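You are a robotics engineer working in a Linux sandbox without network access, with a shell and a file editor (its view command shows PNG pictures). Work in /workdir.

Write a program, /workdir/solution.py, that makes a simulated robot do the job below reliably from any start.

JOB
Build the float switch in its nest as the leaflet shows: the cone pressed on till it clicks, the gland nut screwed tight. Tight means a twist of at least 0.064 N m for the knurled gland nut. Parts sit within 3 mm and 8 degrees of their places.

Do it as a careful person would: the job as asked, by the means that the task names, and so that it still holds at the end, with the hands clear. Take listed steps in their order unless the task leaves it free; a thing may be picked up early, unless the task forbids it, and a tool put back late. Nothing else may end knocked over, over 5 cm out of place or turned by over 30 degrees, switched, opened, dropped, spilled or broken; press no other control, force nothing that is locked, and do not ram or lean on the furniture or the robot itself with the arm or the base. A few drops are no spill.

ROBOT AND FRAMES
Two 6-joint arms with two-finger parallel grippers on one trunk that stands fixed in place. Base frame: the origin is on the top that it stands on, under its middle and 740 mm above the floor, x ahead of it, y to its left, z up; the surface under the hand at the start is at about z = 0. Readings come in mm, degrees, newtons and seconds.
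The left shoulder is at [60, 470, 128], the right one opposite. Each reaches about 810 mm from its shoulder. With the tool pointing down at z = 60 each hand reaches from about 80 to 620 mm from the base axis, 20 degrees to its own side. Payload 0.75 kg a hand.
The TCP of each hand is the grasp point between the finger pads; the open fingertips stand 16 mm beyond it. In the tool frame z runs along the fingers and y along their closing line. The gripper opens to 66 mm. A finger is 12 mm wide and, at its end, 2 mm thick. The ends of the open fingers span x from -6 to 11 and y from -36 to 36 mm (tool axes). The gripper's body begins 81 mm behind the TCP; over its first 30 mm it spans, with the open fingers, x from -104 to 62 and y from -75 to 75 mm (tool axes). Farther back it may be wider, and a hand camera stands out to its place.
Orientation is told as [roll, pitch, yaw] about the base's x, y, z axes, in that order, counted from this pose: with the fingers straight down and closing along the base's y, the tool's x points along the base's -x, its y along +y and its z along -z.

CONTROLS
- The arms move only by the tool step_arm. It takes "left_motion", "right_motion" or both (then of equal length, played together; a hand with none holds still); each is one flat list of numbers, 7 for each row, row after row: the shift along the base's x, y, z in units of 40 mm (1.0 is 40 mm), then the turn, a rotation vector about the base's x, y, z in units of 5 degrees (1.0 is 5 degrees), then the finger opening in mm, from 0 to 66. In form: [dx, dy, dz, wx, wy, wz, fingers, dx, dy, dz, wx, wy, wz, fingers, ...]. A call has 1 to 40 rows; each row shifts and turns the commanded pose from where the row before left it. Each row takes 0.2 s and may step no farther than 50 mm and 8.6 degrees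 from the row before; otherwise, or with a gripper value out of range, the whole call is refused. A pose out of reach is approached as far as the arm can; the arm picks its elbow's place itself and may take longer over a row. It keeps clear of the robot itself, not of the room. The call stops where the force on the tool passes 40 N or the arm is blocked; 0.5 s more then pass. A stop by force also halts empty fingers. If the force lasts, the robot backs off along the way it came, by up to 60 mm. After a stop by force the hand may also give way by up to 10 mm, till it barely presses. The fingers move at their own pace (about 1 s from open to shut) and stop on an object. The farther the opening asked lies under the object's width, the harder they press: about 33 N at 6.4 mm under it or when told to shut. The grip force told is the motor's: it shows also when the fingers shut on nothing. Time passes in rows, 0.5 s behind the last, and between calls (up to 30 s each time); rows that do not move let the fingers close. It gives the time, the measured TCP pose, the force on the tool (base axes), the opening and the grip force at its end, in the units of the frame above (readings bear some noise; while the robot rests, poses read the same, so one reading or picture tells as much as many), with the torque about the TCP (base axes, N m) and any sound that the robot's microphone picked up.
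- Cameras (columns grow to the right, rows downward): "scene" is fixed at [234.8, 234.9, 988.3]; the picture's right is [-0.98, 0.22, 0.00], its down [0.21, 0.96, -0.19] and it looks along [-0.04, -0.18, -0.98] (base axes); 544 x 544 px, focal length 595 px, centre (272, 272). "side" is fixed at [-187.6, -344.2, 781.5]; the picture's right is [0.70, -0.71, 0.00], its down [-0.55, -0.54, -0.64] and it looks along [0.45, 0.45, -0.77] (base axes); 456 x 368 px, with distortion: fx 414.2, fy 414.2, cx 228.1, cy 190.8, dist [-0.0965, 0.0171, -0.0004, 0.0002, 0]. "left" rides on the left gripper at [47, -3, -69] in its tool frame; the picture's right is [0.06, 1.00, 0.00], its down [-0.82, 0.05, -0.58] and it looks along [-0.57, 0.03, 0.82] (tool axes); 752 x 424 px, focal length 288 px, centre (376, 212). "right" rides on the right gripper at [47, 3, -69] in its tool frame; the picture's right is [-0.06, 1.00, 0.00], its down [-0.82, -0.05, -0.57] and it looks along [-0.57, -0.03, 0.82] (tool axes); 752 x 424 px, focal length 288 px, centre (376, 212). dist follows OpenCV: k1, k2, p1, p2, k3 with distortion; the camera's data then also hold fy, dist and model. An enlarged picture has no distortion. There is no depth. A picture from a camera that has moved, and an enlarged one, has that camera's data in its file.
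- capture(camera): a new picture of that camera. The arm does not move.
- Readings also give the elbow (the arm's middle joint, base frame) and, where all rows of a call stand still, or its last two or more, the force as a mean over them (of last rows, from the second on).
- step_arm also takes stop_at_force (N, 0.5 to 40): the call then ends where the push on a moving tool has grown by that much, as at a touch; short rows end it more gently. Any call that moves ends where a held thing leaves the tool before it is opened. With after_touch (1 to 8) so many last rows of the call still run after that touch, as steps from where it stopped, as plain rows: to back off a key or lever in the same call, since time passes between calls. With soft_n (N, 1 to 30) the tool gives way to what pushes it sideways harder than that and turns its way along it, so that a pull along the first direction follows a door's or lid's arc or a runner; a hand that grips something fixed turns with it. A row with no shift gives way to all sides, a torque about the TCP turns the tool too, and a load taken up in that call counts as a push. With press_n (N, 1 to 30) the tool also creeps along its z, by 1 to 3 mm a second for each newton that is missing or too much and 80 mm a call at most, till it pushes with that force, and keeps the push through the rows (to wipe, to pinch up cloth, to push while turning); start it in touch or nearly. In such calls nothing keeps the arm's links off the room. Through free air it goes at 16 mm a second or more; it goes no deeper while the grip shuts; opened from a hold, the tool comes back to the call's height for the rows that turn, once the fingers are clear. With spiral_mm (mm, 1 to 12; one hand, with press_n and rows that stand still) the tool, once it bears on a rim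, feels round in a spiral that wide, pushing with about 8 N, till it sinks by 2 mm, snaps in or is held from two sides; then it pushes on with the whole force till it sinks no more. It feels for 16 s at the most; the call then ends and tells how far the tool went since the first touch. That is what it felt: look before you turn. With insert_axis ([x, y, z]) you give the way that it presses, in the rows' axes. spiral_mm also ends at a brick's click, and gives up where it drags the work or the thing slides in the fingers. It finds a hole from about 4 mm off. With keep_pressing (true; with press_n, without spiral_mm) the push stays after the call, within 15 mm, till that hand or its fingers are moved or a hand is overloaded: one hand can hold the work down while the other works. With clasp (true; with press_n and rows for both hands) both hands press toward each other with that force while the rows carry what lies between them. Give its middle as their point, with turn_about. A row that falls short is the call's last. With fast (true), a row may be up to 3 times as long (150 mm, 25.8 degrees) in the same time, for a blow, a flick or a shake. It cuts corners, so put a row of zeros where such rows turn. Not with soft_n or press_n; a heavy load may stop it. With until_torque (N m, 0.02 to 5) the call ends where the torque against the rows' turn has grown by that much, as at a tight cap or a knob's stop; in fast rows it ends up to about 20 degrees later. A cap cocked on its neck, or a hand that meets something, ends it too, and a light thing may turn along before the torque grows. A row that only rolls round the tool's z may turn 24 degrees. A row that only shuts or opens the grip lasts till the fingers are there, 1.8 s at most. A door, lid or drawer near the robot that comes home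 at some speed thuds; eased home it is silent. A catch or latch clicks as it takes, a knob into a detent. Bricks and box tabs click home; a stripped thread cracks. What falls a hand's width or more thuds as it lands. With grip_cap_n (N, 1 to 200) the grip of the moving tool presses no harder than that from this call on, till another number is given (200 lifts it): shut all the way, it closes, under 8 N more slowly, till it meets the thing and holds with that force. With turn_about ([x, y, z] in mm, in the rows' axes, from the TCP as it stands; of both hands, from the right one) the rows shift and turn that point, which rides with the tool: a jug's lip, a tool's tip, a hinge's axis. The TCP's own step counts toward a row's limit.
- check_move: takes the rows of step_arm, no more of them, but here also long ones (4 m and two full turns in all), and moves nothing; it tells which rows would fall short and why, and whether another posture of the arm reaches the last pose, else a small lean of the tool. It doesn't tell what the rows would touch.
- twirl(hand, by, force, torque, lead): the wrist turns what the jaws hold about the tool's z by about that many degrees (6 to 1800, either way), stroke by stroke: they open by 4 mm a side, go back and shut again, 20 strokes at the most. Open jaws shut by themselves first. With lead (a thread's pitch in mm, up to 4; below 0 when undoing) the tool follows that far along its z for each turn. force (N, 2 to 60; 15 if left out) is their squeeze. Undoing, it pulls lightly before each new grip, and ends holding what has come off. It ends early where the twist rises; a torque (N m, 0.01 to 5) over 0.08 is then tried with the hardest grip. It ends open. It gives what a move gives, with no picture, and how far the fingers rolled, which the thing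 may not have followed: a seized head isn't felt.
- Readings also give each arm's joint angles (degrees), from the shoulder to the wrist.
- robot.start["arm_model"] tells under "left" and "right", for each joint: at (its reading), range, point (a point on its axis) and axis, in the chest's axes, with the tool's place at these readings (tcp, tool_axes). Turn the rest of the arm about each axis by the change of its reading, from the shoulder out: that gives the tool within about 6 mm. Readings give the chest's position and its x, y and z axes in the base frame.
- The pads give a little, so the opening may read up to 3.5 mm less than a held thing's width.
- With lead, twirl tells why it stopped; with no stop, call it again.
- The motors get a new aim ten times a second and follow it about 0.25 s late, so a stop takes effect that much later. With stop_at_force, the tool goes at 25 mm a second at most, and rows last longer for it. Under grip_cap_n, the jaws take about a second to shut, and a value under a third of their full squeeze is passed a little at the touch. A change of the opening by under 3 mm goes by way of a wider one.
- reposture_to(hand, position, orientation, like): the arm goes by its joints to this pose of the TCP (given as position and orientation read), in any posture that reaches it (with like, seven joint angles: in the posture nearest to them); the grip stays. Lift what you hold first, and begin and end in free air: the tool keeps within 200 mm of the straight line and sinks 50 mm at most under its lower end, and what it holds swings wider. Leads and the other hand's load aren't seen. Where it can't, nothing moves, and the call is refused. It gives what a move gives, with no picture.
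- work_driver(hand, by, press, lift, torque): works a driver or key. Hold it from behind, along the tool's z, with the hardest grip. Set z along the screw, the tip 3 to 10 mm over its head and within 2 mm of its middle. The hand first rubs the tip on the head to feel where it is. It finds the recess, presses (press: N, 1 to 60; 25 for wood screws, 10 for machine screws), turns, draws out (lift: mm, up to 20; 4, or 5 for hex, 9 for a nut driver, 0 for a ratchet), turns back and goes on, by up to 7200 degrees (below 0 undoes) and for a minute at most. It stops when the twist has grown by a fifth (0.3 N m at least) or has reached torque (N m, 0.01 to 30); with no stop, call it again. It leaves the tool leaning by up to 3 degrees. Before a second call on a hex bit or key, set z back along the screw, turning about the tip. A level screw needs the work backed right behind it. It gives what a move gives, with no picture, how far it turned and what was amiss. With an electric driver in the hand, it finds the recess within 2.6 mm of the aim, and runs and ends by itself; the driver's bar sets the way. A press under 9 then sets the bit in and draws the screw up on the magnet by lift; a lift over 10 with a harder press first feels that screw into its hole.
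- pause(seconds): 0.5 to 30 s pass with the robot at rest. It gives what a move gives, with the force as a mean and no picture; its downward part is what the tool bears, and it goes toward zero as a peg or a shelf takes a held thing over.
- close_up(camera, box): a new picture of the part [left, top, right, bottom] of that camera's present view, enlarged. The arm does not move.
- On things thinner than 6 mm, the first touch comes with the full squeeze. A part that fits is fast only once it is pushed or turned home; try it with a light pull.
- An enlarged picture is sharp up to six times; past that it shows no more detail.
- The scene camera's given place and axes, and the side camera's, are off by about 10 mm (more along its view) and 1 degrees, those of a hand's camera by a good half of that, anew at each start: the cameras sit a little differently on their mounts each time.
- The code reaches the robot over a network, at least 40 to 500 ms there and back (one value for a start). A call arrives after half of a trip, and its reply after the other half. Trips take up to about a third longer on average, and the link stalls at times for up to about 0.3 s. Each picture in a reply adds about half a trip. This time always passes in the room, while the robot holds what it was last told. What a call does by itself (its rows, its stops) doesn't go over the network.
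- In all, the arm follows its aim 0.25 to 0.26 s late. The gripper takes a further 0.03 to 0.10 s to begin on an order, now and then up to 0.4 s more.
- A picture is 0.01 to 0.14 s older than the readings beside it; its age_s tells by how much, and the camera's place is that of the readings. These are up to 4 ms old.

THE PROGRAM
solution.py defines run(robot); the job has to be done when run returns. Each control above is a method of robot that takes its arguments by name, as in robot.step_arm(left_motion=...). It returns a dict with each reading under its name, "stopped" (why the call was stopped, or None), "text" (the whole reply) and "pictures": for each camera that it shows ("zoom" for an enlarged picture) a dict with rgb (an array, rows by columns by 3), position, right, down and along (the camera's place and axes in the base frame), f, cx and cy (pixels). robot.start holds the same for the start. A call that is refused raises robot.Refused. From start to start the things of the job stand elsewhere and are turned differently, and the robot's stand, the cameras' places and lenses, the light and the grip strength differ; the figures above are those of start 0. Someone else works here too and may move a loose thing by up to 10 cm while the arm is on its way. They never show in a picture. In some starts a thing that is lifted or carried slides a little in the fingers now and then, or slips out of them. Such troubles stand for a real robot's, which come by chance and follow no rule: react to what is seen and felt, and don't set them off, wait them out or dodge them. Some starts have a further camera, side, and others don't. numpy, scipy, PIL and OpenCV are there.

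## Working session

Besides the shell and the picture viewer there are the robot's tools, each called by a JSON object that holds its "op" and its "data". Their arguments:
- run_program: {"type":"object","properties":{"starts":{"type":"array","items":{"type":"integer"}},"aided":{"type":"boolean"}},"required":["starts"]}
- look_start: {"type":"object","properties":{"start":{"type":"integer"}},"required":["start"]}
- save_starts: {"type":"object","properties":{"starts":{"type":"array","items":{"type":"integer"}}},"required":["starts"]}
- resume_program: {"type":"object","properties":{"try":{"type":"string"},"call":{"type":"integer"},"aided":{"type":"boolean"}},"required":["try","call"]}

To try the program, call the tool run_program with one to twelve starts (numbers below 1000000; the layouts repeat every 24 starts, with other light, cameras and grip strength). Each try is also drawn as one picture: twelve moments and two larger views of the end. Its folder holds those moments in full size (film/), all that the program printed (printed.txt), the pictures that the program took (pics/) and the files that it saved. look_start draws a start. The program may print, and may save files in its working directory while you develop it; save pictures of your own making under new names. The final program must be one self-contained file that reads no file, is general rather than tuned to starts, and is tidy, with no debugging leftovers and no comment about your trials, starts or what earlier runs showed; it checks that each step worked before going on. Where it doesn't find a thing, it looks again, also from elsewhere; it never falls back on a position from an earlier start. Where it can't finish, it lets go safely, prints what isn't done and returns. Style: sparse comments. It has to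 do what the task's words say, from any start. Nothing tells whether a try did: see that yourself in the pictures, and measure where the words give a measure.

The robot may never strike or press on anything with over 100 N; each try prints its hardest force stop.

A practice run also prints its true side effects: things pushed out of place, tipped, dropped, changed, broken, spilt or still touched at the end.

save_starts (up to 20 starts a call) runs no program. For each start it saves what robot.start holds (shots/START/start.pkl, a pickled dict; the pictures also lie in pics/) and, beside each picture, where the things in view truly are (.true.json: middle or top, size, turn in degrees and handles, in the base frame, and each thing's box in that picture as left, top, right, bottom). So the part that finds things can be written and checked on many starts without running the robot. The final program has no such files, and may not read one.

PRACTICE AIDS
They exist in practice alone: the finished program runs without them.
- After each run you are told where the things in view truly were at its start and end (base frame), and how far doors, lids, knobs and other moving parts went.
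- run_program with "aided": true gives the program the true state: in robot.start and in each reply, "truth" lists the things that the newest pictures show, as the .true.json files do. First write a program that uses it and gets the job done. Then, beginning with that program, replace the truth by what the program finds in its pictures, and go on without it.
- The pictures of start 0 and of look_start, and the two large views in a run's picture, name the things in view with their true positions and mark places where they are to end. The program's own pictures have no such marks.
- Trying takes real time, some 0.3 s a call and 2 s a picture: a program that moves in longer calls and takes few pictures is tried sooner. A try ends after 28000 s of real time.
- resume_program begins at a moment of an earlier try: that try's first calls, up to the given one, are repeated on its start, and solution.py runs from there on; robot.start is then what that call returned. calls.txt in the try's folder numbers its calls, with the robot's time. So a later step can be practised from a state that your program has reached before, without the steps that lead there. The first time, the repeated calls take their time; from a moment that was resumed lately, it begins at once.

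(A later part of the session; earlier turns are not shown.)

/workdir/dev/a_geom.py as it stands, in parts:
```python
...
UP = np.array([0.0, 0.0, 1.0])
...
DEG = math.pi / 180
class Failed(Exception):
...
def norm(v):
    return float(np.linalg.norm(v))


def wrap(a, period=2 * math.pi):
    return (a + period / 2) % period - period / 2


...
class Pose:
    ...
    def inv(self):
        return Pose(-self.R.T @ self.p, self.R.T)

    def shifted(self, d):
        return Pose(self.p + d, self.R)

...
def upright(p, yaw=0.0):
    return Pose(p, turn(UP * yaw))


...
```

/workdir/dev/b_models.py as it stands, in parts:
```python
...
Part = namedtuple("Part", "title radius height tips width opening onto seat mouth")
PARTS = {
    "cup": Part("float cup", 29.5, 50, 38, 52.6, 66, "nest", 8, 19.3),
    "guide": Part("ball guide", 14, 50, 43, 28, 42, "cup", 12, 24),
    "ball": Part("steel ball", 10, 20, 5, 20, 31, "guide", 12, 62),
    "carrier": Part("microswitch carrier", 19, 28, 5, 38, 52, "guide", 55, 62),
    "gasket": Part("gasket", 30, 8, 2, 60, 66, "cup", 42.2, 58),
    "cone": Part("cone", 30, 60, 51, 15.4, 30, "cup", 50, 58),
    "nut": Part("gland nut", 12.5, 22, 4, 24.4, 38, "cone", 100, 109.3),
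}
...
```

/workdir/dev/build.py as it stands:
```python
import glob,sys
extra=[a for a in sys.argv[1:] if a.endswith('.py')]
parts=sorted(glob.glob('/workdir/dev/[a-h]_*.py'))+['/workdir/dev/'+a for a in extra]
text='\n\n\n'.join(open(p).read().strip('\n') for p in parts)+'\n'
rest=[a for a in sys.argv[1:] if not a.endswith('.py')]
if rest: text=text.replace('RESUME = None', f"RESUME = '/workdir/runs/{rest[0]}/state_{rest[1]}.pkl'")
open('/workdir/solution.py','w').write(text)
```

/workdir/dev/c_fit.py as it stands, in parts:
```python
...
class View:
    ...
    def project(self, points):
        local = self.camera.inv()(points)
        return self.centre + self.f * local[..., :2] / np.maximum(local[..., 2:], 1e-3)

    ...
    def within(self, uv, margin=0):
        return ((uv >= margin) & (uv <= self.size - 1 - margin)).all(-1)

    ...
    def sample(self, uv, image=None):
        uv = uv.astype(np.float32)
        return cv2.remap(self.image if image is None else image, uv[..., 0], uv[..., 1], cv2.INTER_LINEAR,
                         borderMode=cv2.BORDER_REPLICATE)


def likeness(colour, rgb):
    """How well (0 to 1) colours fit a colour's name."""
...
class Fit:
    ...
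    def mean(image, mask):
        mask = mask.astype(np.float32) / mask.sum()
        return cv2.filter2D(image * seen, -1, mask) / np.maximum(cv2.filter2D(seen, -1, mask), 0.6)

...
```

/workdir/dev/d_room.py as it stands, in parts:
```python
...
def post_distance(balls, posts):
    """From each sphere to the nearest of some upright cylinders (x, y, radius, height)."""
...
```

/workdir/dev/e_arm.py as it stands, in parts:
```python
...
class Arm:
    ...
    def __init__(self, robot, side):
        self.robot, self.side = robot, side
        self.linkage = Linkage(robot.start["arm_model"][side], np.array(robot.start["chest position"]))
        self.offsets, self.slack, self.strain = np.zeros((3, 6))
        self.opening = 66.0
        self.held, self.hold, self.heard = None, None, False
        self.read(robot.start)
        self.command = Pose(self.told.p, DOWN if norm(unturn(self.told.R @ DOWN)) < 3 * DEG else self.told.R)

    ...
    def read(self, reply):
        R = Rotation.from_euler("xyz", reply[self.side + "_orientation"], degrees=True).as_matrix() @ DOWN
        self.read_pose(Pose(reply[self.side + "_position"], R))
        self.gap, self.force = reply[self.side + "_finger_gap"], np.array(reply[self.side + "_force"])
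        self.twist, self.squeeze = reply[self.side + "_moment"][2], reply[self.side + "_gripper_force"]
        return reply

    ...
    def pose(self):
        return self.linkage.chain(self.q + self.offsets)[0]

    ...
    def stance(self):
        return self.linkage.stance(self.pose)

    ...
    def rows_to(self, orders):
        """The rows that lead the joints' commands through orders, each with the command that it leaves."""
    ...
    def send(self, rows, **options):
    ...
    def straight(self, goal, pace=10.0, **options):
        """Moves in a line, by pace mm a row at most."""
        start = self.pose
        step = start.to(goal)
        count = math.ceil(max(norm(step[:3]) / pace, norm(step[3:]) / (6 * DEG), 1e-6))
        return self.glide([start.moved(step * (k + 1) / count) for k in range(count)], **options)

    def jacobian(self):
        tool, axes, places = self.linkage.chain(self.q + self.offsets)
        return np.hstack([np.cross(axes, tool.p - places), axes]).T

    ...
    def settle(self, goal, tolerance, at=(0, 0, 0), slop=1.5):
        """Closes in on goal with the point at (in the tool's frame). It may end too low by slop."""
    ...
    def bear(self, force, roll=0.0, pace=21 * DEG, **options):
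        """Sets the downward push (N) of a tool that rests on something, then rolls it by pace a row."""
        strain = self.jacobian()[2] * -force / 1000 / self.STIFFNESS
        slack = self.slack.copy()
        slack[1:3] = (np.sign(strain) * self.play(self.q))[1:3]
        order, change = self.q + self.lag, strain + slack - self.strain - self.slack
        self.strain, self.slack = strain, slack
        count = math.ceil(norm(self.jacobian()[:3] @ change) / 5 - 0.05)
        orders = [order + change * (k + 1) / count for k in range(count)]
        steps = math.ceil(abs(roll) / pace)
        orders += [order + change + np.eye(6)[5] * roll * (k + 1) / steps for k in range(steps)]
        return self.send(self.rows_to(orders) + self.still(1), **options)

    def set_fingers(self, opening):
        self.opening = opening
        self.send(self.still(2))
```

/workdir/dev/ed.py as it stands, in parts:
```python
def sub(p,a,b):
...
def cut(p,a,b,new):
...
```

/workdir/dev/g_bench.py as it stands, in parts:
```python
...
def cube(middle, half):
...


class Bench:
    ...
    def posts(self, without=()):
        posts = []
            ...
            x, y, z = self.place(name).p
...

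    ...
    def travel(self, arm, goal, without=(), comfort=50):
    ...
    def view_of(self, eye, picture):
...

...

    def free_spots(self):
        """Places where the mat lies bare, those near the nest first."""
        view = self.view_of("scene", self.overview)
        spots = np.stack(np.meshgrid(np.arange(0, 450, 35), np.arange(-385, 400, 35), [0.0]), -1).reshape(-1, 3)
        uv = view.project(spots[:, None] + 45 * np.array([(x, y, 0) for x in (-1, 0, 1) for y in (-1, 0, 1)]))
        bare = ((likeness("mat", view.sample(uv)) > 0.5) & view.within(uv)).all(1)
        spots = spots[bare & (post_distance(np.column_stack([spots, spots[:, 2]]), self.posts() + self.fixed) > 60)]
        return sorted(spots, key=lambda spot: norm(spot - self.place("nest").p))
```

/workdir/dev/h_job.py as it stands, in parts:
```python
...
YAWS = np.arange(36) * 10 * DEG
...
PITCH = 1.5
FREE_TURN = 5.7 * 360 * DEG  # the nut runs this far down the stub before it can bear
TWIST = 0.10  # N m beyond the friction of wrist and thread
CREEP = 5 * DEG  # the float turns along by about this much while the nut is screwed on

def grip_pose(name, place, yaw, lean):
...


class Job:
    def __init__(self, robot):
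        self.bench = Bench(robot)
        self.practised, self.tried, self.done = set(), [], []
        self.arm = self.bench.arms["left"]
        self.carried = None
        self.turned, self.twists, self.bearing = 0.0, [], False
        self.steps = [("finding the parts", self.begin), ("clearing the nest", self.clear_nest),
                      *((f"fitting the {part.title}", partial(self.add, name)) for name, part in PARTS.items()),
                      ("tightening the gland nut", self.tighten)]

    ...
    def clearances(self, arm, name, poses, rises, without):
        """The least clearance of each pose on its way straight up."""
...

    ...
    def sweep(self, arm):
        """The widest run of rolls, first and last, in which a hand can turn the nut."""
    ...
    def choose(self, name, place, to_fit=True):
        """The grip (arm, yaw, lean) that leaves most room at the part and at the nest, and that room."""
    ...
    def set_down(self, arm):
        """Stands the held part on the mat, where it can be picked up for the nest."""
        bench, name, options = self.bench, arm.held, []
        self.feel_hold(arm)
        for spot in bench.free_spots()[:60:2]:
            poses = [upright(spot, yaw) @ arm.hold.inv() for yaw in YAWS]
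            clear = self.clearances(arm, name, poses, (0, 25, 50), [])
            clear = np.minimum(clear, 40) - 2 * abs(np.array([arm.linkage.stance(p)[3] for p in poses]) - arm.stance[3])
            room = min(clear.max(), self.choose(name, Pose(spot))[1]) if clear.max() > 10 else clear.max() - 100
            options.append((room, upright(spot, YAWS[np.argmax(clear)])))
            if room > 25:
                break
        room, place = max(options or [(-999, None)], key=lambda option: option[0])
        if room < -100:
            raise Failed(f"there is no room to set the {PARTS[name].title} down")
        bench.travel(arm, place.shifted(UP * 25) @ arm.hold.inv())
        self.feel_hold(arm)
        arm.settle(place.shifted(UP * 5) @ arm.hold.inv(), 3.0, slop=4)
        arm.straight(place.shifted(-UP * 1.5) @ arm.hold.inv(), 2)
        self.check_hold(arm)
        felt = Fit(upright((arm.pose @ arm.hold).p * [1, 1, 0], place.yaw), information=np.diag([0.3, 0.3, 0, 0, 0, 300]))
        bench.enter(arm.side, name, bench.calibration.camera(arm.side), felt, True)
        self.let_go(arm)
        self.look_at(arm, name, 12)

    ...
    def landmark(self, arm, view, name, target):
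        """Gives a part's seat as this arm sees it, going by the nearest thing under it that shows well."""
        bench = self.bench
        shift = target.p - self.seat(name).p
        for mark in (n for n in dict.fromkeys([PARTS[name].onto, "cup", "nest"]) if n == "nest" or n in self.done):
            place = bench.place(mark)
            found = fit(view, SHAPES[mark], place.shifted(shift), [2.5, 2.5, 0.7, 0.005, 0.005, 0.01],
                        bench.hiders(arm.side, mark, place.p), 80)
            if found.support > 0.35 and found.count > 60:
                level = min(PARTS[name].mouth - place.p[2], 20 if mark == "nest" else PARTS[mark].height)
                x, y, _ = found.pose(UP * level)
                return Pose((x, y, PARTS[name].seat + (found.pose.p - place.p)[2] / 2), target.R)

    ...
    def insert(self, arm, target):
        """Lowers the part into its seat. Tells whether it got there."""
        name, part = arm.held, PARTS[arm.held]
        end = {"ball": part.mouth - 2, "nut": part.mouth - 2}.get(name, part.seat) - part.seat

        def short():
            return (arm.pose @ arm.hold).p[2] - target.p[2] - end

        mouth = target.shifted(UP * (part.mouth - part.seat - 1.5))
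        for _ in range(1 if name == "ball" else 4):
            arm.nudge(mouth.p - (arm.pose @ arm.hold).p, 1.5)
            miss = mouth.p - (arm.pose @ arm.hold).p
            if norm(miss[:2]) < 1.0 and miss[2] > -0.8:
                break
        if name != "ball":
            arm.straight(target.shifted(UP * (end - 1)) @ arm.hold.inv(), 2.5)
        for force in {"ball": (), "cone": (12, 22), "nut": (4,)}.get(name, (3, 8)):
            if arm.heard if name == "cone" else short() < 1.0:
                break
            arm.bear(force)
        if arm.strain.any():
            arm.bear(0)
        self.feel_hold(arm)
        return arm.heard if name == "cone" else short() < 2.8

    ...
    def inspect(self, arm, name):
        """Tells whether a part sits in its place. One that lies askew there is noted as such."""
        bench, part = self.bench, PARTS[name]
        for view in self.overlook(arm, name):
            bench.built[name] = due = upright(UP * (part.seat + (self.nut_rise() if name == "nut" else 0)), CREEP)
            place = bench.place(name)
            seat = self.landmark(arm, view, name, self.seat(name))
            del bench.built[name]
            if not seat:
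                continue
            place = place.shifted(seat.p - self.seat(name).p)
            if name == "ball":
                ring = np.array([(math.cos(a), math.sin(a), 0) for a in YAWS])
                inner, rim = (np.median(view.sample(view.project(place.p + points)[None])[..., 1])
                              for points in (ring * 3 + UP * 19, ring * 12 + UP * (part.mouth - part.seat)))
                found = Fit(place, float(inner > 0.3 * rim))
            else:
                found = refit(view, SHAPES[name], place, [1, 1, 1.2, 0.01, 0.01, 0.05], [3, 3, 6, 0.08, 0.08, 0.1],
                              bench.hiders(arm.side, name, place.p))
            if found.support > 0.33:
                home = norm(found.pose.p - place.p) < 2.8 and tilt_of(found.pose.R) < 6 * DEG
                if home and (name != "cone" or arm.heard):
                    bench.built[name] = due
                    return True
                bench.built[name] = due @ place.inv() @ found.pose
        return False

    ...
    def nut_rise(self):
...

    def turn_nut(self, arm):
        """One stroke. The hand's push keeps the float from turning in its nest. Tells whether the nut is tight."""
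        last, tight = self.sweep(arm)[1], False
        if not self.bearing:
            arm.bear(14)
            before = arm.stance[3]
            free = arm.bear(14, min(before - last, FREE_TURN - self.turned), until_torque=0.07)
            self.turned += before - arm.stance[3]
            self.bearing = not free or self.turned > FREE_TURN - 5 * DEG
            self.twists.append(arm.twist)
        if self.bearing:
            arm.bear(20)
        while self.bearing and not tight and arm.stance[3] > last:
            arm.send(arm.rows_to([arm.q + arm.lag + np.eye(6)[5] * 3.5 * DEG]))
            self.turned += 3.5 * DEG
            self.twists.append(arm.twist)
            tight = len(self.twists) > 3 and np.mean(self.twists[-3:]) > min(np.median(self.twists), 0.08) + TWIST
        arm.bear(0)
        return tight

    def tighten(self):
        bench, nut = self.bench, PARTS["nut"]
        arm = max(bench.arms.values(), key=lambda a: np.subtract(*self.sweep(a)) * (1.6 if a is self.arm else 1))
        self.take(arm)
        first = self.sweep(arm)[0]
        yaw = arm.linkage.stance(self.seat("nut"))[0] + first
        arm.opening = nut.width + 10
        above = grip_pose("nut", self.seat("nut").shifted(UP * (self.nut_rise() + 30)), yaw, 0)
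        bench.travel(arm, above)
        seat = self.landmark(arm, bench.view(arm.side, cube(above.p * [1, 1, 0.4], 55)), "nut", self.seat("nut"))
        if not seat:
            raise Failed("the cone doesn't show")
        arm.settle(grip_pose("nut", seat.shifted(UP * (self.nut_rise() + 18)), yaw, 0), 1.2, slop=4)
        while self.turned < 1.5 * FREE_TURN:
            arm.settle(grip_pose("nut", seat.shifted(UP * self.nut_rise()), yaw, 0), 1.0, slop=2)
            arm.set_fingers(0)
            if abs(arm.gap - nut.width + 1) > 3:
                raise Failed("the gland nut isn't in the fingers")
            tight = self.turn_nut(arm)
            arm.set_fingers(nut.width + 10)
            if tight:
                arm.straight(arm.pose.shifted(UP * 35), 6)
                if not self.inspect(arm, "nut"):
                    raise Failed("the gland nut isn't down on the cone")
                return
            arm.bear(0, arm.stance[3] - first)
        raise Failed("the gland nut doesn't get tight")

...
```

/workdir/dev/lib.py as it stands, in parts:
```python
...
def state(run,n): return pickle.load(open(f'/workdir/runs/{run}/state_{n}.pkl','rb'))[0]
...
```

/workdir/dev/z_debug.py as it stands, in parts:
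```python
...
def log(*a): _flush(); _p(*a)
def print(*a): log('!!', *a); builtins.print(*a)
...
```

```bash
cd /workdir; for r in 024_start23 025_start4 025_start11 025_start20 025_start15 026_start20; do echo $r; grep -B4 "^inspect(.*nut" runs/$r/log.txt | grep "^   \[" | cut -c1-110; done; for r in 025_start4 025_start11 025_start20 025_start15; do echo $r; grep -B4 "^inspect(.*carrier" runs/$r/log.txt | grep "^   \[" | cut -c1-110; grep " nest sup" runs/$r/log.txt | tail -1; done
```

```text
024_start23
   [69] cone sup 0.94 n 130 loc 0.00 at [146.95  69.03  50.17] tilt [-0.02 -0.15] yaw 95
   [70] nut sup 0.69 n 84 loc 0.00 at [146.73  69.34 110.67] tilt [ 0.76 -4.11] yaw 95
   [72] cone sup 0.97 n 107 loc 0.00 at [147.33  69.72  50.21] tilt [ 0. -0.] yaw 95
   [73] nut sup 0.78 n 66 loc 0.00 at [146.95  70.44 101.34] tilt [ 2.25 -4.43] yaw 95
025_start4
   [70] cone sup 0.96 n 97 loc 0.00 at [99.75 16.36 50.95] tilt [-0.    0.01] yaw 95
   [71] nut sup 0.74 n 82 loc 0.00 at [ 99.61  16.25 111.  ] tilt [0.53 1.41] yaw 95
   [73] cone sup 0.95 n 101 loc 0.00 at [100.24  16.46  51.1 ] tilt [-0.01  0.  ] yaw 95
   [74] nut sup 0.77 n 92 loc 0.00 at [100.09  16.62 102.61] tilt [0.12 0.24] yaw 95
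025_start11
   [67] cone sup 0.96 n 102 loc 0.00 at [226.38  82.52  50.36] tilt [-0.01 -0.  ] yaw 50
   [68] nut sup 0.73 n 79 loc 0.00 at [227.45  82.07 108.05] tilt [-4.34  1.2 ] yaw 50
   [70] cone sup 0.96 n 109 loc 0.00 at [225.    82.38  49.85] tilt [-0.01 -0.01] yaw 50
   [71] nut sup 0.68 n 92 loc 0.00 at [225.34  82.2   99.99] tilt [-0.95 -1.02] yaw 50
025_start20
   [80] cone sup 0.95 n 132 loc 0.00 at [195.24 125.47  50.79] tilt [0.05 0.08] yaw 50
   [81] nut sup 0.61 n 83 loc 0.00 at [194.77 124.23 108.13] tilt [1.75 4.55] yaw 50
   [83] cone sup 0.95 n 120 loc 0.00 at [195.09 126.61  50.8 ] tilt [ 0.15 -0.03] yaw 50
   [84] nut sup 0.64 n 105 loc 0.00 at [195.42 126.55 100.8 ] tilt [-0.87  0.12] yaw 50
025_start15
   [71] cone sup 0.94 n 112 loc 0.00 at [154.74  17.28  51.82] tilt [ 0.   -0.03] yaw 50
   [72] nut sup 0.72 n 93 loc 0.00 at [155.04  18.23 110.85] tilt [-0.66 -3.26] yaw 50
   [74] cone sup 0.91 n 121 loc 0.00 at [155.3   16.23  51.89] tilt [-0.01  0.01] yaw 50
   [75] nut sup 0.75 n 89 loc 0.00 at [155.21  17.   107.28] tilt [ 1.22 -2.5 ] yaw 50
026_start20
   [83] cone sup 0.97 n 117 loc 0.00 at [194.53 126.34  50.78] tilt [ 0.03 -0.  ] yaw 50
   [84] nut sup 0.64 n 97 loc 0.00 at [194.92 126.38 100.57] tilt [-1.42 -0.09] yaw 50
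025_start4
   [49] guide sup 0.00 n 0 loc 0.00 at [99.67 17.04 12.  ] tilt [0. 0.] yaw 95
   [49] cup sup 0.77 n 417 loc 0.00 at [99.55 17.66  8.54] tilt [0.47 0.09] yaw 95
   [50] carrier sup 0.79 n 212 loc 0.00 at [99.31 17.14 55.21] tilt [ 0.37 -0.16] yaw 95
   [63] nest sup 0.78 n 172 loc 0.00 at [99.94 17.24 -0.29] tilt [ 0.17 -0.13] yaw 90
025_start11
   [45] guide sup 0.00 n 0 loc 0.00 at [225.93  83.22  12.  ] tilt [0. 0.] yaw 49
   [45] cup sup 0.82 n 446 loc 0.00 at [225.4   83.82   8.65] tilt [ 0.   -0.17] yaw 49
   [46] carrier sup 0.85 n 211 loc 0.00 at [225.72  83.52  55.28] tilt [0.46 0.49] yaw 49
   [60] nest sup 0.75 n 157 loc 0.00 at [225.64  82.7   -0.98] tilt [ 0.05 -0.07] yaw 44
025_start20
   [48] guide sup 0.00 n 0 loc 0.00 at [196.59 128.51  12.  ] tilt [0. 0.] yaw 51
   [48] cup sup 0.85 n 383 loc 0.00 at [197.41 128.13   8.43] tilt [ 0.23 -0.13] yaw 51
   [49] carrier sup 0.79 n 192 loc 0.00 at [197.54 128.    55.28] tilt [0.05 0.02] yaw 52
   [73] nest sup 0.84 n 173 loc 0.00 at [195.04 127.    -0.75] tilt [-0.06  0.03] yaw 45
025_start15
   [43] guide sup 0.00 n 0 loc 0.00 at [154.12  16.19  12.  ] tilt [0. 0.] yaw 50
   [43] cup sup 0.87 n 371 loc 0.00 at [154.1   17.87   7.77] tilt [-0.08  0.07] yaw 50
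   [44] carrier sup 0.93 n 178 loc 0.00 at [154.36  18.03  54.43] tilt [0.22 0.04] yaw 35
   [61] nest sup 0.76 n 188 loc 0.00 at [155.76  16.44   0.7 ] tilt [0.01 0.01] yaw 46
```

```bash
cd /workdir; cat > /tmp/p.py <<'EOF'
exec(open('/workdir/dev/ed.py').read())
sub('e_arm.py', '''        order, change = self.q + self.lag, strain + slack - self.strain - self.slack
        self.strain, self.slack = strain, slack
''', '''        order, change = self.q + self.lag, strain + slack - self.strain - self.slack
        if self.strain.any():
            change += np.linalg.solve(self.jacobian(), np.eye(6)[2] * (self.pose.p[2] - self.level))
        self.strain, self.slack, self.level = strain, slack, self.pose.p[2]
''')
sub('e_arm.py', "        self.opening = 66.0\n", "        self.opening, self.level = 66.0, 0.0\n")
sub('b_models.py', 'Part("microswitch carrier", 19, 28, 5,', 'Part("microswitch carrier", 19, 28, 6,')
sub('b_models.py', 'Part("gland nut", 12.5, 22, 4,', 'Part("gland nut", 12.5, 22, 7,')
sub('h_job.py', "FREE_TURN = 5.7 * 360", "FREE_TURN = 5.8 * 360")
sub('h_job.py', "self.turned, self.twists, self.bearing = 0.0, [], False", "self.turned, self.twists = 0.0, []")
cut('h_job.py', "    def turn_nut(self", "    def tighten(self", '''    def turn_nut(self, arm):
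        """One stroke. The hand's push keeps the float from turning in its nest. Tells whether the twist has risen."""
        last, free, tight = self.sweep(arm)[1], True, False
        lowest = arm.pose.p[2] - 4.5
        if self.turned < FREE_TURN - 5 * DEG:
            before = arm.stance[3]
            arm.bear(RUNNING_PUSH)
            free = arm.bear(RUNNING_PUSH, min(before - last, FREE_TURN - self.turned), until_torque=0.07)
            self.turned += before - arm.stance[3]
            self.twists.append(arm.twist)
        if (not free or self.turned > FREE_TURN - 5 * DEG) and arm.stance[3] > last + 10 * DEG:
            arm.bear(FINAL_PUSH)
            twists = []
            while not tight and arm.stance[3] > last and arm.pose.p[2] > lowest:
                arm.send(arm.rows_to([arm.q + arm.lag + np.eye(6)[5] * 3.5 * DEG]))
                self.turned += 3.5 * DEG
                twists.append(arm.twist)
                tight = len(twists) > 2 and np.mean(twists[-3:]) > min(np.median(self.twists + twists), 0.08) + TWIST
            self.twists += twists
        arm.bear(0)
        return tight

''')
sub('h_job.py', "CREEP = 5 * DEG", "RUNNING_PUSH, FINAL_PUSH = 10, 17\nCREEP = 5 * DEG")
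sub('h_job.py', '''                if not self.inspect(arm, "nut"):
                    raise Failed("the gland nut isn't down on the cone")''', '''                if self.turned < FREE_TURN - math.pi or not self.inspect(arm, "nut"):
                    raise Failed("the gland nut binds before it is down on the cone")''')
sub('h_job.py', "[2.5, 2.5, 0.7, 0.005, 0.005, 0.01]", "[2.5, 2.5, 0.9, 0.005, 0.005, 0.01]")
sub('h_job.py', "PARTS[name].seat + (found.pose.p - place.p)[2] / 2)", "PARTS[name].seat + 0.85 * (found.pose.p - place.p)[2])")
sub('h_job.py', '''                if home and (name != "cone" or arm.heard):
''', '''                square = name != "carrier" or abs(wrap(found.pose.yaw - place.yaw, math.pi)) < 3.5 * DEG
                if home and square and (name != "cone" or arm.heard):
''')
sub('h_job.py', '''        end = {"ball": part.mouth - 2, "nut": part.mouth - 2}.get(name, part.seat) - part.seat
''', '''        end = {"ball": part.mouth - 2, "carrier": part.seat + 1.5, "nut": part.mouth - 1}.get(name, part.seat) - part.seat
''')
sub('h_job.py', "for _ in range(1 if name == \"ball\" else 4):", "for _ in range(4):")
cut('h_job.py', "        for spot in bench.free_spots()[:60:2]:", "        bench.travel(arm, place.shifted(UP * 25)", '''        for spot in bench.free_spots(PARTS[name].radius + 15):
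            poses = [upright(spot, yaw) @ arm.hold.inv() for yaw in YAWS]
            clear = np.minimum(self.clearances(arm, name, poses, (0, 25, 50), []), 40)
            if clear.max() > 5:
                rolls = np.array([arm.linkage.stance(pose)[3] for pose in poses])
                yaw = YAWS[np.argmax(clear - abs(rolls - arm.stance[3]))]
                options.append((min(clear.max(), self.choose(name, upright(spot, yaw))[1]), upright(spot, yaw)))
                if options[-1][0] > 25 - len(options) / 3:
                    break
        if not options:
            raise Failed(f"there is no room to set the {PARTS[name].title} down")
        place = max(options, key=lambda option: option[0])[1]
''')
cut('g_bench.py', "    def free_spots(self):", None, '''    def free_spots(self, radius):
        """Places where the mat lies bare, those near the nest first."""
        view = self.view_of("scene", self.overview)
        spots = np.stack(np.meshgrid(np.arange(-100, 450, 25), np.arange(-400, 401, 25), [0.0]), -1).reshape(-1, 3)
        uv = view.project(spots[:, None] + radius * np.array([(x, y, 0) for x in (-1, 0, 1) for y in (-1, 0, 1)]))
        bare = ((likeness("mat", view.sample(uv)) > 0.5) & view.within(uv)).all(1)
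        apart = post_distance(np.column_stack([spots, spots[:, 2]]), self.posts() + self.fixed) > radius + 10
        return sorted(spots[bare & apart], key=lambda spot: norm(spot - self.place("nest").p))
''')
EOF
python3 /tmp/p.py; python3 dev/build.py z_debug.py 025_start15 266
cat > dev/t22.py <<'EOF'
exec(open('/workdir/dev/lib.py').read())
import time
j=state('025_start20',167); b=j.bench; arm=b.arms['right']
print(len(b.free_spots(45)))
j2=state('025_start20',202); b=j2.bench; arm=b.arms['right']; b.loose.pop('cone'); arm.held='cone'
t=time.time(); name='cone'; n=0
for spot in b.free_spots(45):
    poses = [upright(spot, yaw) @ arm.hold.inv() for yaw in YAWS]
    clear = np.minimum(j2.clearances(arm, name, poses, (0, 25, 50), []), 40)
    if clear.max()>5:
        n+=1; print(spot, clear.max().round(), j2.choose(name, upright(spot,0))[1].round(), round(time.time()-t,1))
        if n>25: break
EOF
python3 dev/t22.py
```

```text
134
[ 50. 125.   0.] 40.0 65.0 0.0
[ 50. 100.   0.] 35.0 45.0 0.1
[ 25. 125.   0.] 38.0 58.0 0.1
[125. -50.   0.] 40.0 64.0 0.1
[  0. 125.   0.] 29.0 56.0 0.1
[100. -50.   0.] 40.0 44.0 0.2
[-25. 125.   0.] 13.0 57.0 0.2
[100. -75.   0.] 40.0 57.0 0.2
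[  25. -125.    0.] 40.0 -92.0 0.3
[   0. -150.    0.] 40.0 -195.0 0.4
[  25. -175.    0.] 40.0 -218.0 0.4
[   0. -175.    0.] 40.0 -218.0 0.4
[ -25. -175.    0.] 40.0 -218.0 0.4
[   0. -200.    0.] 40.0 -218.0 0.4
[  25. -225.    0.] 40.0 -218.0 0.4
[ -25. -200.    0.] 40.0 -218.0 0.4
[   0. -225.    0.] 40.0 -218.0 0.5
[ -50. -200.    0.] 40.0 -218.0 0.5
[  25. -250.    0.] 40.0 -218.0 0.5
[ -25. -225.    0.] 40.0 -218.0 0.5
[   0. -250.    0.] 40.0 -218.0 0.5
[ -50. -225.    0.] 40.0 -218.0 0.5
[  25. -275.    0.] 40.0 -218.0 0.5
[ -25. -250.    0.] 40.0 -218.0 0.5
[ -75. -225.    0.] 40.0 -218.0 0.5
[   0. -275.    0.] 40.0 -218.0 0.6
```

{"op": "resume_program", "data": {"try": "025_start15", "call": 266, "aided": true}}

```text
start 15: the program ran to its end; ended at 1429 s after 674 calls; force stops 0; side effects: none; picture: runs/027_start15/film.png
truly, at the start (base frame, mm): float cup middle [85.0, -72.0, 25.0], turned 126.0 degrees; ball guide middle [-29.0, -82.0, 25.0], turned -73.0 degrees; steel ball middle [133.0, -219.0, 10.0], turned 127.0 degrees; microswitch carrier middle [233.0, 54.0, 13.0], turned 109.0 degrees; float gasket middle [362.0, 219.0, 4.0], turned 34.0 degrees; float cone middle [227.0, 221.0, 30.0], turned -110.0 degrees; knurled gland nut middle [178.0, 112.0, 11.0], turned -160.0 degrees; ball rest middle [21.0, -191.0, 6.0], turned 45.0 degrees; leaflet middle [-72.0, 202.0, 133.0], turned 49.0 degrees
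truly, at the end (base frame, mm): float cup middle [155.0, 14.0, 33.0], turned 78.0 degrees; ball guide middle [154.0, 15.0, 36.0], turned -117.0 degrees; steel ball middle [154.0, 15.0, 21.0], turned 109.0 degrees; microswitch carrier middle [154.0, 14.0, 66.0], turned 12.0 degrees; float gasket middle [154.0, 15.0, 46.0], turned 65.0 degrees; float cone middle [155.0, 14.0, 80.0], turned -155.0 degrees; knurled gland nut middle [155.0, 14.0, 111.0], turned 166.0 degrees; leaflet middle [-72.0, 202.0, 133.0], turned 49.0 degrees
```

```bash
cd /workdir; cat runs/027_start15/printed.txt | head; cut -c1-150 runs/027_start15/log.txt | grep -v "^settle\|^   \[\|^landmark" | awk '/^       T/{t=$0; next} {print $0 " |" t; t=""}' | sed 's/  */ /g; s/lag \[[^]]*\]//; s/carrier z[^ ]* y[^ ]* t[^ ]*//; s/cone z[^ ]* y[^ ]* t[^ ]*//; s/\.0//g' | grep -v "^turn_nut\|^set_fingers(3\|^bear(0, " | cut -c1-150 | head -120
```

```text
== () #266 t0 |
travel(left, [154.54 16.13 161.7 ]) -> None miss [-0.62 -0.54 0.92 -0.32 -08 -0.18] stance [-78.15 463.31 160.78 1559 -0.29] #267(+1) t452 | T cup z33
set_fingers(0) -> None gap 23.6 sq 25 F [1.1 0.4 6.2] z 132.9 #271(+1) t456 | T cup z33 y102 t0   nut z120 y-168 t0
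bear(10) -> True z 132.5 F [ 0. 3.7 12. ] Mz -02 q6 -157  #272(+1) t458 | T cup z33 y102 t0   nut z119 y-168 t0
bear(10, 5.41) -> True z 129.6 F [-0.6 6.1 9.1] Mz 03 q6 152  #273(+1) t462 | T cup z33 y102 t0   nut z118 y-115 t0
bear(0) -> True z 129.7 F [-0.3 -0.5 -0.8] Mz -06 q6 152  #274(+1) t464 | T cup z33 y102 t0   nut z118 y-116 t0
set_fingers(0) -> None gap 23.6 sq 25.1 F [ 1.2 -10.7 0. ] z 133.1 #278(+1) t472 | T cup z33 y102 t1   nut z119 y-116 t1
bear(10) -> True z 133 F [-0.6 0.4 12.6] Mz 0 q6 -157  #279(+1) t474 | T cup z33 y102 t0   nut z118 y-116 t0
bear(10, 5.41) -> True z 131.5 F [-2.2 5.1 8.8] Mz 03 q6 152  #280(+1) t478 | T cup z33 y101 t1   nut z117 y-65 t1
bear(0) -> True z 131.7 F [-0.8 4.4 -1.4] Mz 01 q6 153  #281(+1) t480 | T cup z33 y101 t1   nut z117 y-66 t1
set_fingers(0) -> None gap 23.9 sq 24.8 F [-1. 2.2 0.8] z 131.7 #286(+1) t489 | T cup z33 y101 t0   nut z117 y-66 t0
bear(10) -> True z 131.5 F [ 1.1 -4.7 16.2] Mz -02 q6 -158  #287(+1) t491 | T cup z33 y101 t0   nut z117 y-66 t0
bear(10, 5.41) -> True z 128.8 F [-1.2 6.5 9.1] Mz 07 q6 153  #288(+1) t495 | T cup z33 y100 t1   nut z116 y-19 t2
bear(0) -> True z 128.8 F [-1.7 4.6 0. ] Mz 0 q6 153  #289(+1) t497 | T cup z34 y100 t1   nut z116 y-19 t1
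set_fingers(0) -> None gap 23.9 sq 24.8 F [ 0.7 -3.6 -0.1] z 131.1 #295(+1) t507 | T cup z33 y100 t0   nut z116 y-19 t0
bear(10) -> True z 130.5 F [ 1.3 -7.7 18.3] Mz 01 q6 -157  #296(+1) t509 | T cup z33 y100 t0   nut z115 y-19 t0
bear(10, 5.41) -> True z 127.2 F [-0.9 5.4 9.1] Mz 06 q6 153  #297(+1) t513 | T cup z33 y100 t1   nut z115 y28 t1
bear(0) -> True z 127.4 F [ 0.2 0.6 -0.6] Mz 02 q6 153  #298(+1) t515 | T cup z33 y100 t1   nut z115 y28 t1
set_fingers(0) -> None gap 23.9 sq 25 F [-1.5 4.5 2.3] z 127.4 #304(+1) t525 | T cup z33 y100 t0   nut z114 y28 t0
bear(10) -> True z 126.6 F [ 2.3 -9.7 19.2] Mz -01 q6 -157  #305(+1) t527 | T cup z33 y100 t0   nut z114 y28 t0
bear(10, 5.41) -> True z 123.2 F [-0.7 1.8 10.2] Mz 05 q6 152  #306(+1) t532 | T cup z33 y98 t1   nut z113 y76 t1
bear(0) -> True z 123.2 F [ 0.1 -0.6 0. ] Mz 01 q6 152  #307(+1) t533 | T cup z33 y99 t1   nut z113 y75 t1
set_fingers(0) -> None gap 23.9 sq 25.1 F [-2.5 9.8 0.4] z 127.6 #313(+1) t543 | T cup z33 y98 t0   nut z113 y75 t0
bear(10) -> True z 127.3 F [ 2.1 -11.5 18.7] Mz -01 q6 -158  #314(+1) t545 | T cup z33 y98 t0   nut z113 y75 t0
bear(10, 5.42) -> True z 124.9 F [-1. 3.7 10.3] Mz 02 q6 152  #315(+1) t550 | T cup z33 y98 t1   nut z112 y125 t1
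bear(0) -> True z 125.2 F [-0.7 4.2 -2.8] Mz -03 q6 153  #316(+1) t552 | T cup z34 y98 t1   nut z112 y125 t2
set_fingers(0) -> None gap 23.9 sq 25.5 F [-0.4 1.8 2.9] z 125.1 #326(+1) t566 | T cup z33 y98 t0   nut z112 y125 t0
bear(10) -> True z 124.6 F [ 3.3 -11. 17.8] Mz 0 q6 -157  #327(+1) t568 | T cup z33 y98 t0   nut z112 y125 t0
bear(10, 42) -> True z 121.4 F [-0.7 3. 7. ] Mz 04 q6 73  #328(+1) t572 | T cup z33 y97 t1   nut z111 y-100 t1
bear(17) -> True z 120.5 F [ 1.8 -8.4 20.7] Mz -01 q6 73  #329(+1) t573 | T cup z33 y98 t1   nut z111 y-100 t1
bear(0) -> True z 120.8 F [-1.9 8.3 -4. ] Mz -01 q6 73  #330(+1) t576 | T cup z34 y98 t1   nut z111 y-99 t1
set_fingers(0) -> None gap 23.9 sq 25 F [ 1.6 -4.6 7.8] z 121.9 #339(+1) t588 | T cup z33 y98 t0   nut z111 y-99 t0
bear(17) -> True z 119.6 F [ 1.6 -7.3 20.1] Mz 03 q6 -157  #340(+1) t590 | T cup z33 y98 t1   nut z111 y-97 t1
 twist 04 lag6 0.99 | T cup z33 y99 t1   nut z111 y-98 t1
 twist 03 lag6 0.35 | T cup z33 y99 t1   nut z111 y-101 t1
 twist 08 lag6 0.79 | T cup z33 y99 t1   nut z111 y-103 t1
 twist 06 lag6 0.65 | T cup z33 y99 t1   nut z111 y-107 t1
 twist 09 lag6 0.85 | T cup z33 y99 t1   nut z111 y-110 t1
 twist 06 lag6 0.58 | T cup z33 y99 t1   nut z111 y-114 t1
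 twist 0.1 lag6 0.78 | T cup z33 y99 t1   nut z111 y-117 t1
 twist 08 lag6 0.82 | T cup z33 y99 t1   nut z111 y-120 t1
 twist 06 lag6 0.72 | T cup z33 y98 t1   nut z111 y-124 t1
 twist 06 lag6 0.69 | T cup z33 y98 t1   nut z111 y-127 t1
 twist 06 lag6 0.50 | T cup z33 y98 t1   nut z111 y-131 t1
 twist 0.1 lag6 0.86 | T cup z33 y98 t1   nut z111 y-134 t1
bear(0) -> True z 117.7 F [-0.3 -1.1 -1.4] Mz 02 q6 -115  #353(+1) t604 | T cup z33 y98 t1   nut z111 y-135 t1
set_fingers(0) -> None gap 23.6 sq 25.2 F [-0.2 -1.5 6.6] z 123.4 #360(+1) t612 | T cup z33 y98 t0   nut z111 y-135 t0
bear(17) -> True z 120.5 F [ 1.6 -8.9 20.5] Mz 01 q6 -158  #361(+1) t614 | T cup z33 y98 t1   nut z111 y-134 t1
 twist 07 lag6 0.86 | T cup z33 y98 t1   nut z111 y-137 t1
 twist 04 lag6 0.61 | T cup z33 y98 t1   nut z111 y-141 t1
 twist 06 lag6 0.73 | T cup z33 y99 t1   nut z111 y-144 t1
 twist 03 lag6 0.61 | T cup z33 y99 t1   nut z111 y-148 t1
 twist 06 lag6 0.78 | T cup z33 y99 t1   nut z111 y-150 t1
bear(0) -> True z 118.8 F [-0.1 -3. 0.1] Mz 03 q6 -140  #367(+1) t621 | T cup z33 y98 t1   nut z111 y-151 t1
set_fingers(0) -> None gap 23.9 sq 25.3 F [ 1.9 -14.5 1.3] z 124.2 #372(+1) t627 | T cup z33 y98 t0   nut z111 y-151 t0
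bear(17) -> True z 122 F [ 2.5 -5. 18.4] Mz -01 q6 -158  #373(+1) t630 | T cup z33 y98 t1   nut z111 y-151 t1
 twist 0.11 lag6 0.83 | T cup z33 y98 t1   nut z111 y-153 t1
 twist 0.12 lag6 0.90 | T cup z33 y98 t1   nut z111 y-156 t1
 twist 0.12 lag6 0.77 | T cup z33 y97 t1   nut z111 y-159 t1
 twist 0.1 lag6 0.85 | T cup z33 y97 t1   nut z111 y-160 t1
bear(0) -> True z 119.2 F [ 0.7 -1.6 0.8] Mz -02 q6 -144  #378(+1) t635 | T cup z33 y97 t0   nut z111 y-160 t0
set_fingers(0) -> None gap 23.6 sq 25.2 F [-1.3 11.2 -0.2] z 123.3 #383(+1) t641 | T cup z33 y97 t0   nut z111 y-160 t1
bear(17) -> True z 119.2 F [ 1. -7.9 19.3] Mz 02 q6 -158  #384(+1) t644 | T cup z33 y97 t1   nut z111 y-160 t1
 twist 0.13 lag6 0.99 | T cup z33 y96 t1   nut z111 y-162 t1
 twist 0.12 lag6 0.86 | T cup z33 y96 t1   nut z111 y-166 t1
bear(0) -> True z 118.9 F [ 1.2 -3.4 0.3] Mz 02 q6 -151  #387(+1) t647 | T cup z33 y95 t1   nut z111 y-166 t1
set_fingers(0) -> None gap 23.6 sq 24.9 F [ 0.6 -4.9 0.8] z 124.9 #392(+1) t654 | T cup z33 y95 t0   nut z111 y-166 t0
bear(17) -> True z 121.8 F [ 2.5 -7.6 18.2] Mz 0 q6 -157  #393(+1) t656 | T cup z33 y96 t1   nut z111 y-166 t1
 twist 08 lag6 19 | T cup z33 y96 t1   nut z111 y-166 t1
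bear(0) -> True z 119.3 F [ 1.1 -5.5 2. ] Mz 0 q6 -154  #395(+1) t659 | T cup z33 y95 t0   nut z111 y-167 t0
set_fingers(0) -> None gap 23.6 sq 24.7 F [ 1.4 -9.8 0.8] z 123.6 #400(+1) t665 | T cup z33 y95 t1   nut z111 y-167 t1
bear(17) -> True z 120.9 F [ 1.6 -5.4 18.4] Mz 01 q6 -157  #401(+1) t668 | T cup z33 y95 t1   nut z111 y-166 t1
 twist 0.1 lag6 0.78 | T cup z33 y95 t1   nut z111 y-168 t1
bear(0) -> True z 118.1 F [ 0.4 -2.2 1.7] Mz -02 q6 -154  #403(+1) t671 | T cup z33 y95 t1   nut z111 y-168 t1
set_fingers(0) -> None gap 23.6 sq 25.1 F [ 2.1 -13.8 1.3] z 125.4 #408(+1) t677 | T cup z33 y95 t1   nut z111 y-168 t1
bear(17) -> True z 123.7 F [ 2. -6.4 19.4] Mz 0 q6 -158  #409(+1) t680 | T cup z33 y96 t1   nut z110 y-167 t1
 twist 0.11 lag6 0.54 | T cup z33 y96 t1   nut z110 y-167 t1
 twist 0.11 lag6 0.73 | T cup z33 y95 t1   nut z111 y-168 t1
bear(0) -> True z 120.6 F [-0.2 1.5 1.1] Mz -01 q6 -151  #412(+1) t684 | T cup z33 y94 t0   nut z111 y-169 t1
set_fingers(0) -> None gap 23.6 sq 25.1 F [ 0.1 -0.8 4.9] z 123.9 #420(+1) t693 | T cup z33 y94 t0   nut z111 y-169 t0
bear(17) -> True z 120.3 F [ 2.9 -8.6 20.2] Mz 02 q6 -158  #421(+1) t695 | T cup z33 y94 t1   nut z111 y-168 t1
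 twist 07 lag6 0.50 | T cup z33 y94 t1   nut z111 y-169 t1
bear(0) -> True z 118.6 F [-0.5 5.7 -4.4] Mz -05 q6 -154  #423(+1) t698 | T cup z33 y94 t1   nut z111 y-169 t1
set_fingers(0) -> None gap 23.6 sq 24.8 F [-1.2 4.5 0.8] z 122.2 #428(+1) t704 | T cup z33 y95 t1   nut z111 y-168 t1
bear(17) -> True z 119.9 F [ 1.7 -7.9 18.1] Mz 0 q6 -158  #429(+1) t706 | T cup z33 y95 t1   nut z111 y-168 t1
 twist 0.1 lag6 0.97 | T cup z33 y95 t0   nut z111 y-168 t0
 twist 0.12 lag6 0.84 | T cup z33 y94 t0   nut z111 y-169 t1
 twist 0.15 lag6 0.79 | T cup z33 y94 t1   nut z110 y-173 t1
bear(0) -> True z 117.8 F [-0.2 -0.7 -0.9] Mz 01 q6 -147  #433(+1) t711 | T cup z33 y93 t1   nut z111 y-173 t1
set_fingers(0) -> None gap 23.6 sq 25 F [-1. 2.6 2.3] z 122.4 #440(+1) t719 | T cup z33 y93 t0   nut z111 y-173 t0
bear(17) -> True z 119.6 F [ 1.5 -9.4 19.8] Mz 0 q6 -157  #441(+1) t721 | T cup z33 y93 t1   nut z111 y-173 t1
 twist 0.16 lag6 0.88 | T cup z33 y93 t1   nut z111 y-173 t1
 twist 0.18 lag6 0.94 | T cup z33 y93 t1   nut z111 y-174 t1
bear(0) -> True z 118 F [-0.3 2.4 -1.3] Mz 02 q6 -151  #444(+1) t725 | T cup z33 y92 t0   nut z111 y-175 t1
set_fingers(0) -> None gap 23.6 sq 24.8 F [-0.7 -0.2 -0.5] z 126 #454(+1) t738 | T cup z33 y92 t0   nut z111 y-175 t0
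bear(17) -> True z 123.4 F [ 1.9 -8. 19.9] Mz -01 q6 -157  #455(+1) t740 | T cup z33 y92 t0   nut z110 y-175 t1
 twist 0.13 lag6 0.95 | T cup z33 y91 t1   nut z111 y-175 t1
 twist 0.11 lag6 0.56 | T cup z33 y91 t1   nut z111 y-176 t1
bear(0) -> True z 120.6 F [ 0.1 -1.9 0.7] Mz 0 q6 -150  #458(+1) t744 | T cup z33 y91 t0   nut z111 y-176 t0
set_fingers(0) -> None gap 23.6 sq 25 F [-0.8 8.7 0.8] z 123.6 #465(+1) t753 | T cup z33 y91 t0   nut z111 y-176 t1
bear(17) -> True z 120.8 F [ 3.6 -8.3 17.1] Mz -03 q6 -158  #466(+1) t755 | T cup z33 y90 t1   nut z111 y-177 t1
 twist 0.15 lag6 16 | T cup z33 y90 t1   nut z111 y-178 t1
bear(0) -> True z 118.6 F [-0.1 4. -3.9] Mz 05 q6 -154  #468(+1) t758 | T cup z33 y89 t1   nut z111 y-178 t1
set_fingers(0) -> None gap 23.6 sq 24.9 F [-1.7 7.4 0.5] z 125.7 #473(+1) t764 | T cup z33 y89 t0   nut z111 y-178 t0
bear(17) -> True z 121.5 F [ 2.7 -6.2 18.8] Mz -01 q6 -158  #474(+1) t766 | T cup z33 y89 t1   nut z111 y-178 t1
 twist 0.21 lag6 0.86 | T cup z33 y88 t1   nut z111 y179 t1
 twist 0.19 lag6 0.89 | T cup z33 y88 t1   nut z111 y176 t1
bear(0) -> True z 120.7 F [ 0.3 -4. 1.3] Mz 02 q6 -151  #477(+1) t770 | T cup z33 y87 t1   nut z111 y175 t1
set_fingers(0) -> None gap 23.6 sq 25 F [ 3. -14.5 0.3] z 123.7 #481(+1) t775 | T cup z33 y87 t0   nut z111 y175 t0
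bear(17) -> True z 122.7 F [ 1.9 -6.2 20.2] Mz -06 q6 -157  #482(+1) t778 | T cup z33 y87 t0   nut z110 y176 t0
 twist 0.1 lag6 0.75 | T cup z33 y87 t1   nut z110 y176 t1
 twist 0.11 lag6 0.80 | T cup z33 y87 t1   nut z111 y175 t1
 twist 0.18 lag6 0.91 | T cup z33 y86 t1   nut z111 y174 t1
bear(0) -> True z 119 F [-0.3 3.1 0.4] Mz -01 q6 -147  #486(+1) t783 | T cup z33 y85 t0   nut z111 y174 t0
set_fingers(0) -> None gap 23.9 sq 25.1 F [-1.4 7.1 0.2] z 124.3 #491(+1) t789 | T cup z33 y85 t0   nut z111 y174 t0
bear(17) -> True z 121.3 F [ 1.8 -8.9 20.3] Mz -03 q6 -157  #492(+1) t791 | T cup z33 y86 t1   nut z111 y174 t1
 twist 08 lag6 0.69 | T cup z33 y86 t0   nut z110 y174 t1
 twist 0.16 lag6 0.87 | T cup z33 y85 t1   nut z111 y174 t1
bear(0) -> True z 119.1 F [-0.7 6.3 -3.7] Mz 01 q6 -150  #495(+1) t795 | T cup z33 y85 t0   nut z111 y173 t0
set_fingers(0) -> None gap 23.9 sq 25.1 F [ 2.6 -13.3 0.1] z 124.6 #501(+1) t802 | T cup z33 y85 t0   nut z111 y173 t0
```

```bash
cd /workdir
cat > dev/n6.py <<'EOF'
def _tr(robot):
    t = {x['name'].split()[-1]: x for x in robot.last['truth']}
    return t['cup']['yaw'], t['nut']['yaw']
def tighten(self):
    bench, nut = self.bench, PARTS["nut"]; robot = bench.robot
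    arm = self.arm
    first, last = self.sweep(arm)
    yaw = arm.linkage.stance(self.seat("nut"))[0] + first
    arm.opening = nut.width + 10
    above = grip_pose("nut", self.seat("nut").shifted(UP * (self.nut_rise() + 30)), yaw, 0)
    bench.travel(arm, above)
    c0, n0 = _tr(robot)
    seat = self.landmark(arm, bench.view(arm.side, cube(above.p * [1, 1, 0.4], 55)), "nut", self.seat("nut"))
    arm.settle(grip_pose("nut", seat.shifted(UP * (self.nut_rise() + 18)), yaw, 0), 1.2, slop=4)
    def rel():
        c, n = _tr(robot); return 2160 + wrap((n0 - c0) - (n - c), 360)
    while self.turned < FREE_TURN - 5 * DEG:
        arm.settle(grip_pose("nut", seat.shifted(UP * self.nut_rise()), yaw, 0), 1.0, slop=2)
        arm.set_fingers(0); before = arm.stance[3]
        arm.bear(8); arm.bear(8, min(before - last, FREE_TURN - self.turned), until_torque=0.07)
        self.turned += before - arm.stance[3]; arm.bear(0); arm.set_fingers(nut.width + 10); arm.bear(0, arm.stance[3] - first)
    log('RES free done', rel(), 'spin', _tr(robot)[0] - c0)
    for push, T, pace in TRIALS:
        arm.settle(grip_pose("nut", seat, yaw, 0), 1.0, slop=2)
        arm.set_fingers(0); z0 = arm.pose.p[2]; r0 = rel(); c1 = _tr(robot)[0]; b = arm.stance[3]
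        arm.bear(push)
        free = arm.bear(push, (2185 - r0) * DEG, pace * DEG, until_torque=T)
        log(f'RES push {push} T {T} pace {pace}: stopped {not free} from {r0:.0f} to {rel():.0f} hand {r0 + (b - arm.stance[3]) / DEG:.0f} spin {_tr(robot)[0] - c1:.0f} sink {z0 - arm.pose.p[2]:.1f} Mz {arm.twist} Fz {arm.force[2]}')
        arm.bear(0); arm.set_fingers(nut.width + 10)
        log(f'RES     after release {rel():.0f} spin {_tr(robot)[0] - c1:.0f}')
        arm.straight(arm.pose.shifted(UP * (z0 - arm.pose.p[2])))
        arm.set_fingers(0); arm.bear(11); arm.bear(11, -(rel() - 2080) * DEG, 8 * DEG); arm.bear(0); arm.set_fingers(nut.width + 10)
        arm.bear(0, arm.stance[3] - first)
    arm.straight(arm.pose.shifted(UP * 35), 6)
Job.tighten = tighten; tighten.__name__ = 'tighten'
TRIALS = [(10, .03, 3), (10, .05, 3), (10, .07, 3), (10, .09, 3), (12, .07, 3), (12, .09, 3), (12, .11, 3), (10, .05, 6), (10, .07, 6), (12, .09, 6), (8, .05, 3), (8, .07, 3), (10, .05, 1.5), (10, .07, 1.5)]
EOF
python3 dev/build.py z_debug.py n6.py 025_start15 266; tail -3 runs/027_start15/calls.txt
```

```text
938 1420.8 s close_up
939 1422.4 s step_arm
940 1429.2 s step_arm
```

{"op": "resume_program", "data": {"try": "025_start15", "call": 266, "aided": true}}

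```text
start 15: the program ran to its end; ended at 1034 s after 282 calls; force stops 0; side effects: none; picture: runs/028_start15/film.png
truly, at the start (base frame, mm): float cup middle [85.0, -72.0, 25.0], turned 126.0 degrees; ball guide middle [-29.0, -82.0, 25.0], turned -73.0 degrees; steel ball middle [133.0, -219.0, 10.0], turned 127.0 degrees; microswitch carrier middle [233.0, 54.0, 13.0], turned 109.0 degrees; float gasket middle [362.0, 219.0, 4.0], turned 34.0 degrees; float cone middle [227.0, 221.0, 30.0], turned -110.0 degrees; knurled gland nut middle [178.0, 112.0, 11.0], turned -160.0 degrees; ball rest middle [21.0, -191.0, 6.0], turned 45.0 degrees; leaflet middle [-72.0, 202.0, 133.0], turned 49.0 degrees
truly, at the end (base frame, mm): float cup middle [155.0, 14.0, 33.0], turned 74.0 degrees; float gasket middle [155.0, 14.0, 46.0], turned 62.0 degrees; float cone middle [155.0, 14.0, 80.0], turned -161.0 degrees; knurled gland nut middle [155.0, 14.0, 111.0], turned -119.0 degrees; leaflet middle [-72.0, 202.0, 133.0], turned 49.0 degrees
```

```bash
cd /workdir; grep "^RES" runs/028_start15/log.txt; cat runs/028_start15/printed.txt | head
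```

```text
RES free done 2084.0 spin -4.0
RES push 10 T 0.03 pace 3: stopped True from 2084 to 2144 hand 2146 spin 0 sink 2.1 Mz 0.0 Fz 2.3
RES     after release 2143 spin 0
RES push 10 T 0.05 pace 3: stopped False from 2081 to 2163 hand 2185 spin -18 sink 3.5 Mz 0.1 Fz 11.2
RES     after release 2163 spin -18
RES push 10 T 0.07 pace 3: stopped True from 2087 to 2152 hand 2155 spin -3 sink 1.4 Mz -0.04 Fz 4.5
RES     after release 2153 spin -2
RES push 10 T 0.09 pace 3: stopped True from 2084 to 2157 hand 2158 spin -2 sink 2.9 Mz -0.05 Fz 6.6
RES     after release 2157 spin -2
RES push 12 T 0.07 pace 3: stopped True from 2087 to 2163 hand 2168 spin -4 sink 5.9 Mz -0.08 Fz 1.4
RES     after release 2163 spin -4
RES push 12 T 0.09 pace 3: stopped True from 2085 to 2163 hand 2167 spin -2 sink 7.5 Mz -0.02 Fz 2.9
RES     after release 2163 spin -2
RES push 12 T 0.11 pace 3: stopped True from 2086 to 2159 hand 2160 spin 0 sink 4.6 Mz -0.02 Fz 2.4
RES     after release 2158 spin 0
RES push 10 T 0.05 pace 6: stopped True from 2084 to 2152 hand 2152 spin -1 sink 1.6 Mz -0.02 Fz 1.4
RES     after release 2152 spin -1
RES push 10 T 0.07 pace 6: stopped True from 2083 to 2155 hand 2155 spin -1 sink 2.6 Mz -0.1 Fz 2.9
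RES     after release 2155 spin -1
RES push 12 T 0.09 pace 6: stopped True from 2083 to 2164 hand 2165 spin -1 sink 6.3 Mz 0.01 Fz 2.9
RES     after release 2164 spin -1
RES push 8 T 0.05 pace 3: stopped True from 2084 to 2152 hand 2153 spin -1 sink 1.2 Mz -0.06 Fz 2.3
RES     after release 2152 spin -1
RES push 8 T 0.07 pace 3: stopped True from 2081 to 2153 hand 2152 spin 0 sink 2.0 Mz -0.1 Fz 5.0
RES     after release 2153 spin 0
RES push 10 T 0.05 pace 1.5: stopped True from 2083 to 2164 hand 2169 spin -5 sink 4.6 Mz -0.02 Fz 4.6
RES     after release 2164 spin -5
RES push 10 T 0.07 pace 1.5: stopped True from 2087 to 2164 hand 2173 spin -4 sink 2.8 Mz 0.0 Fz 3.1
RES     after release 2165 spin -3
```

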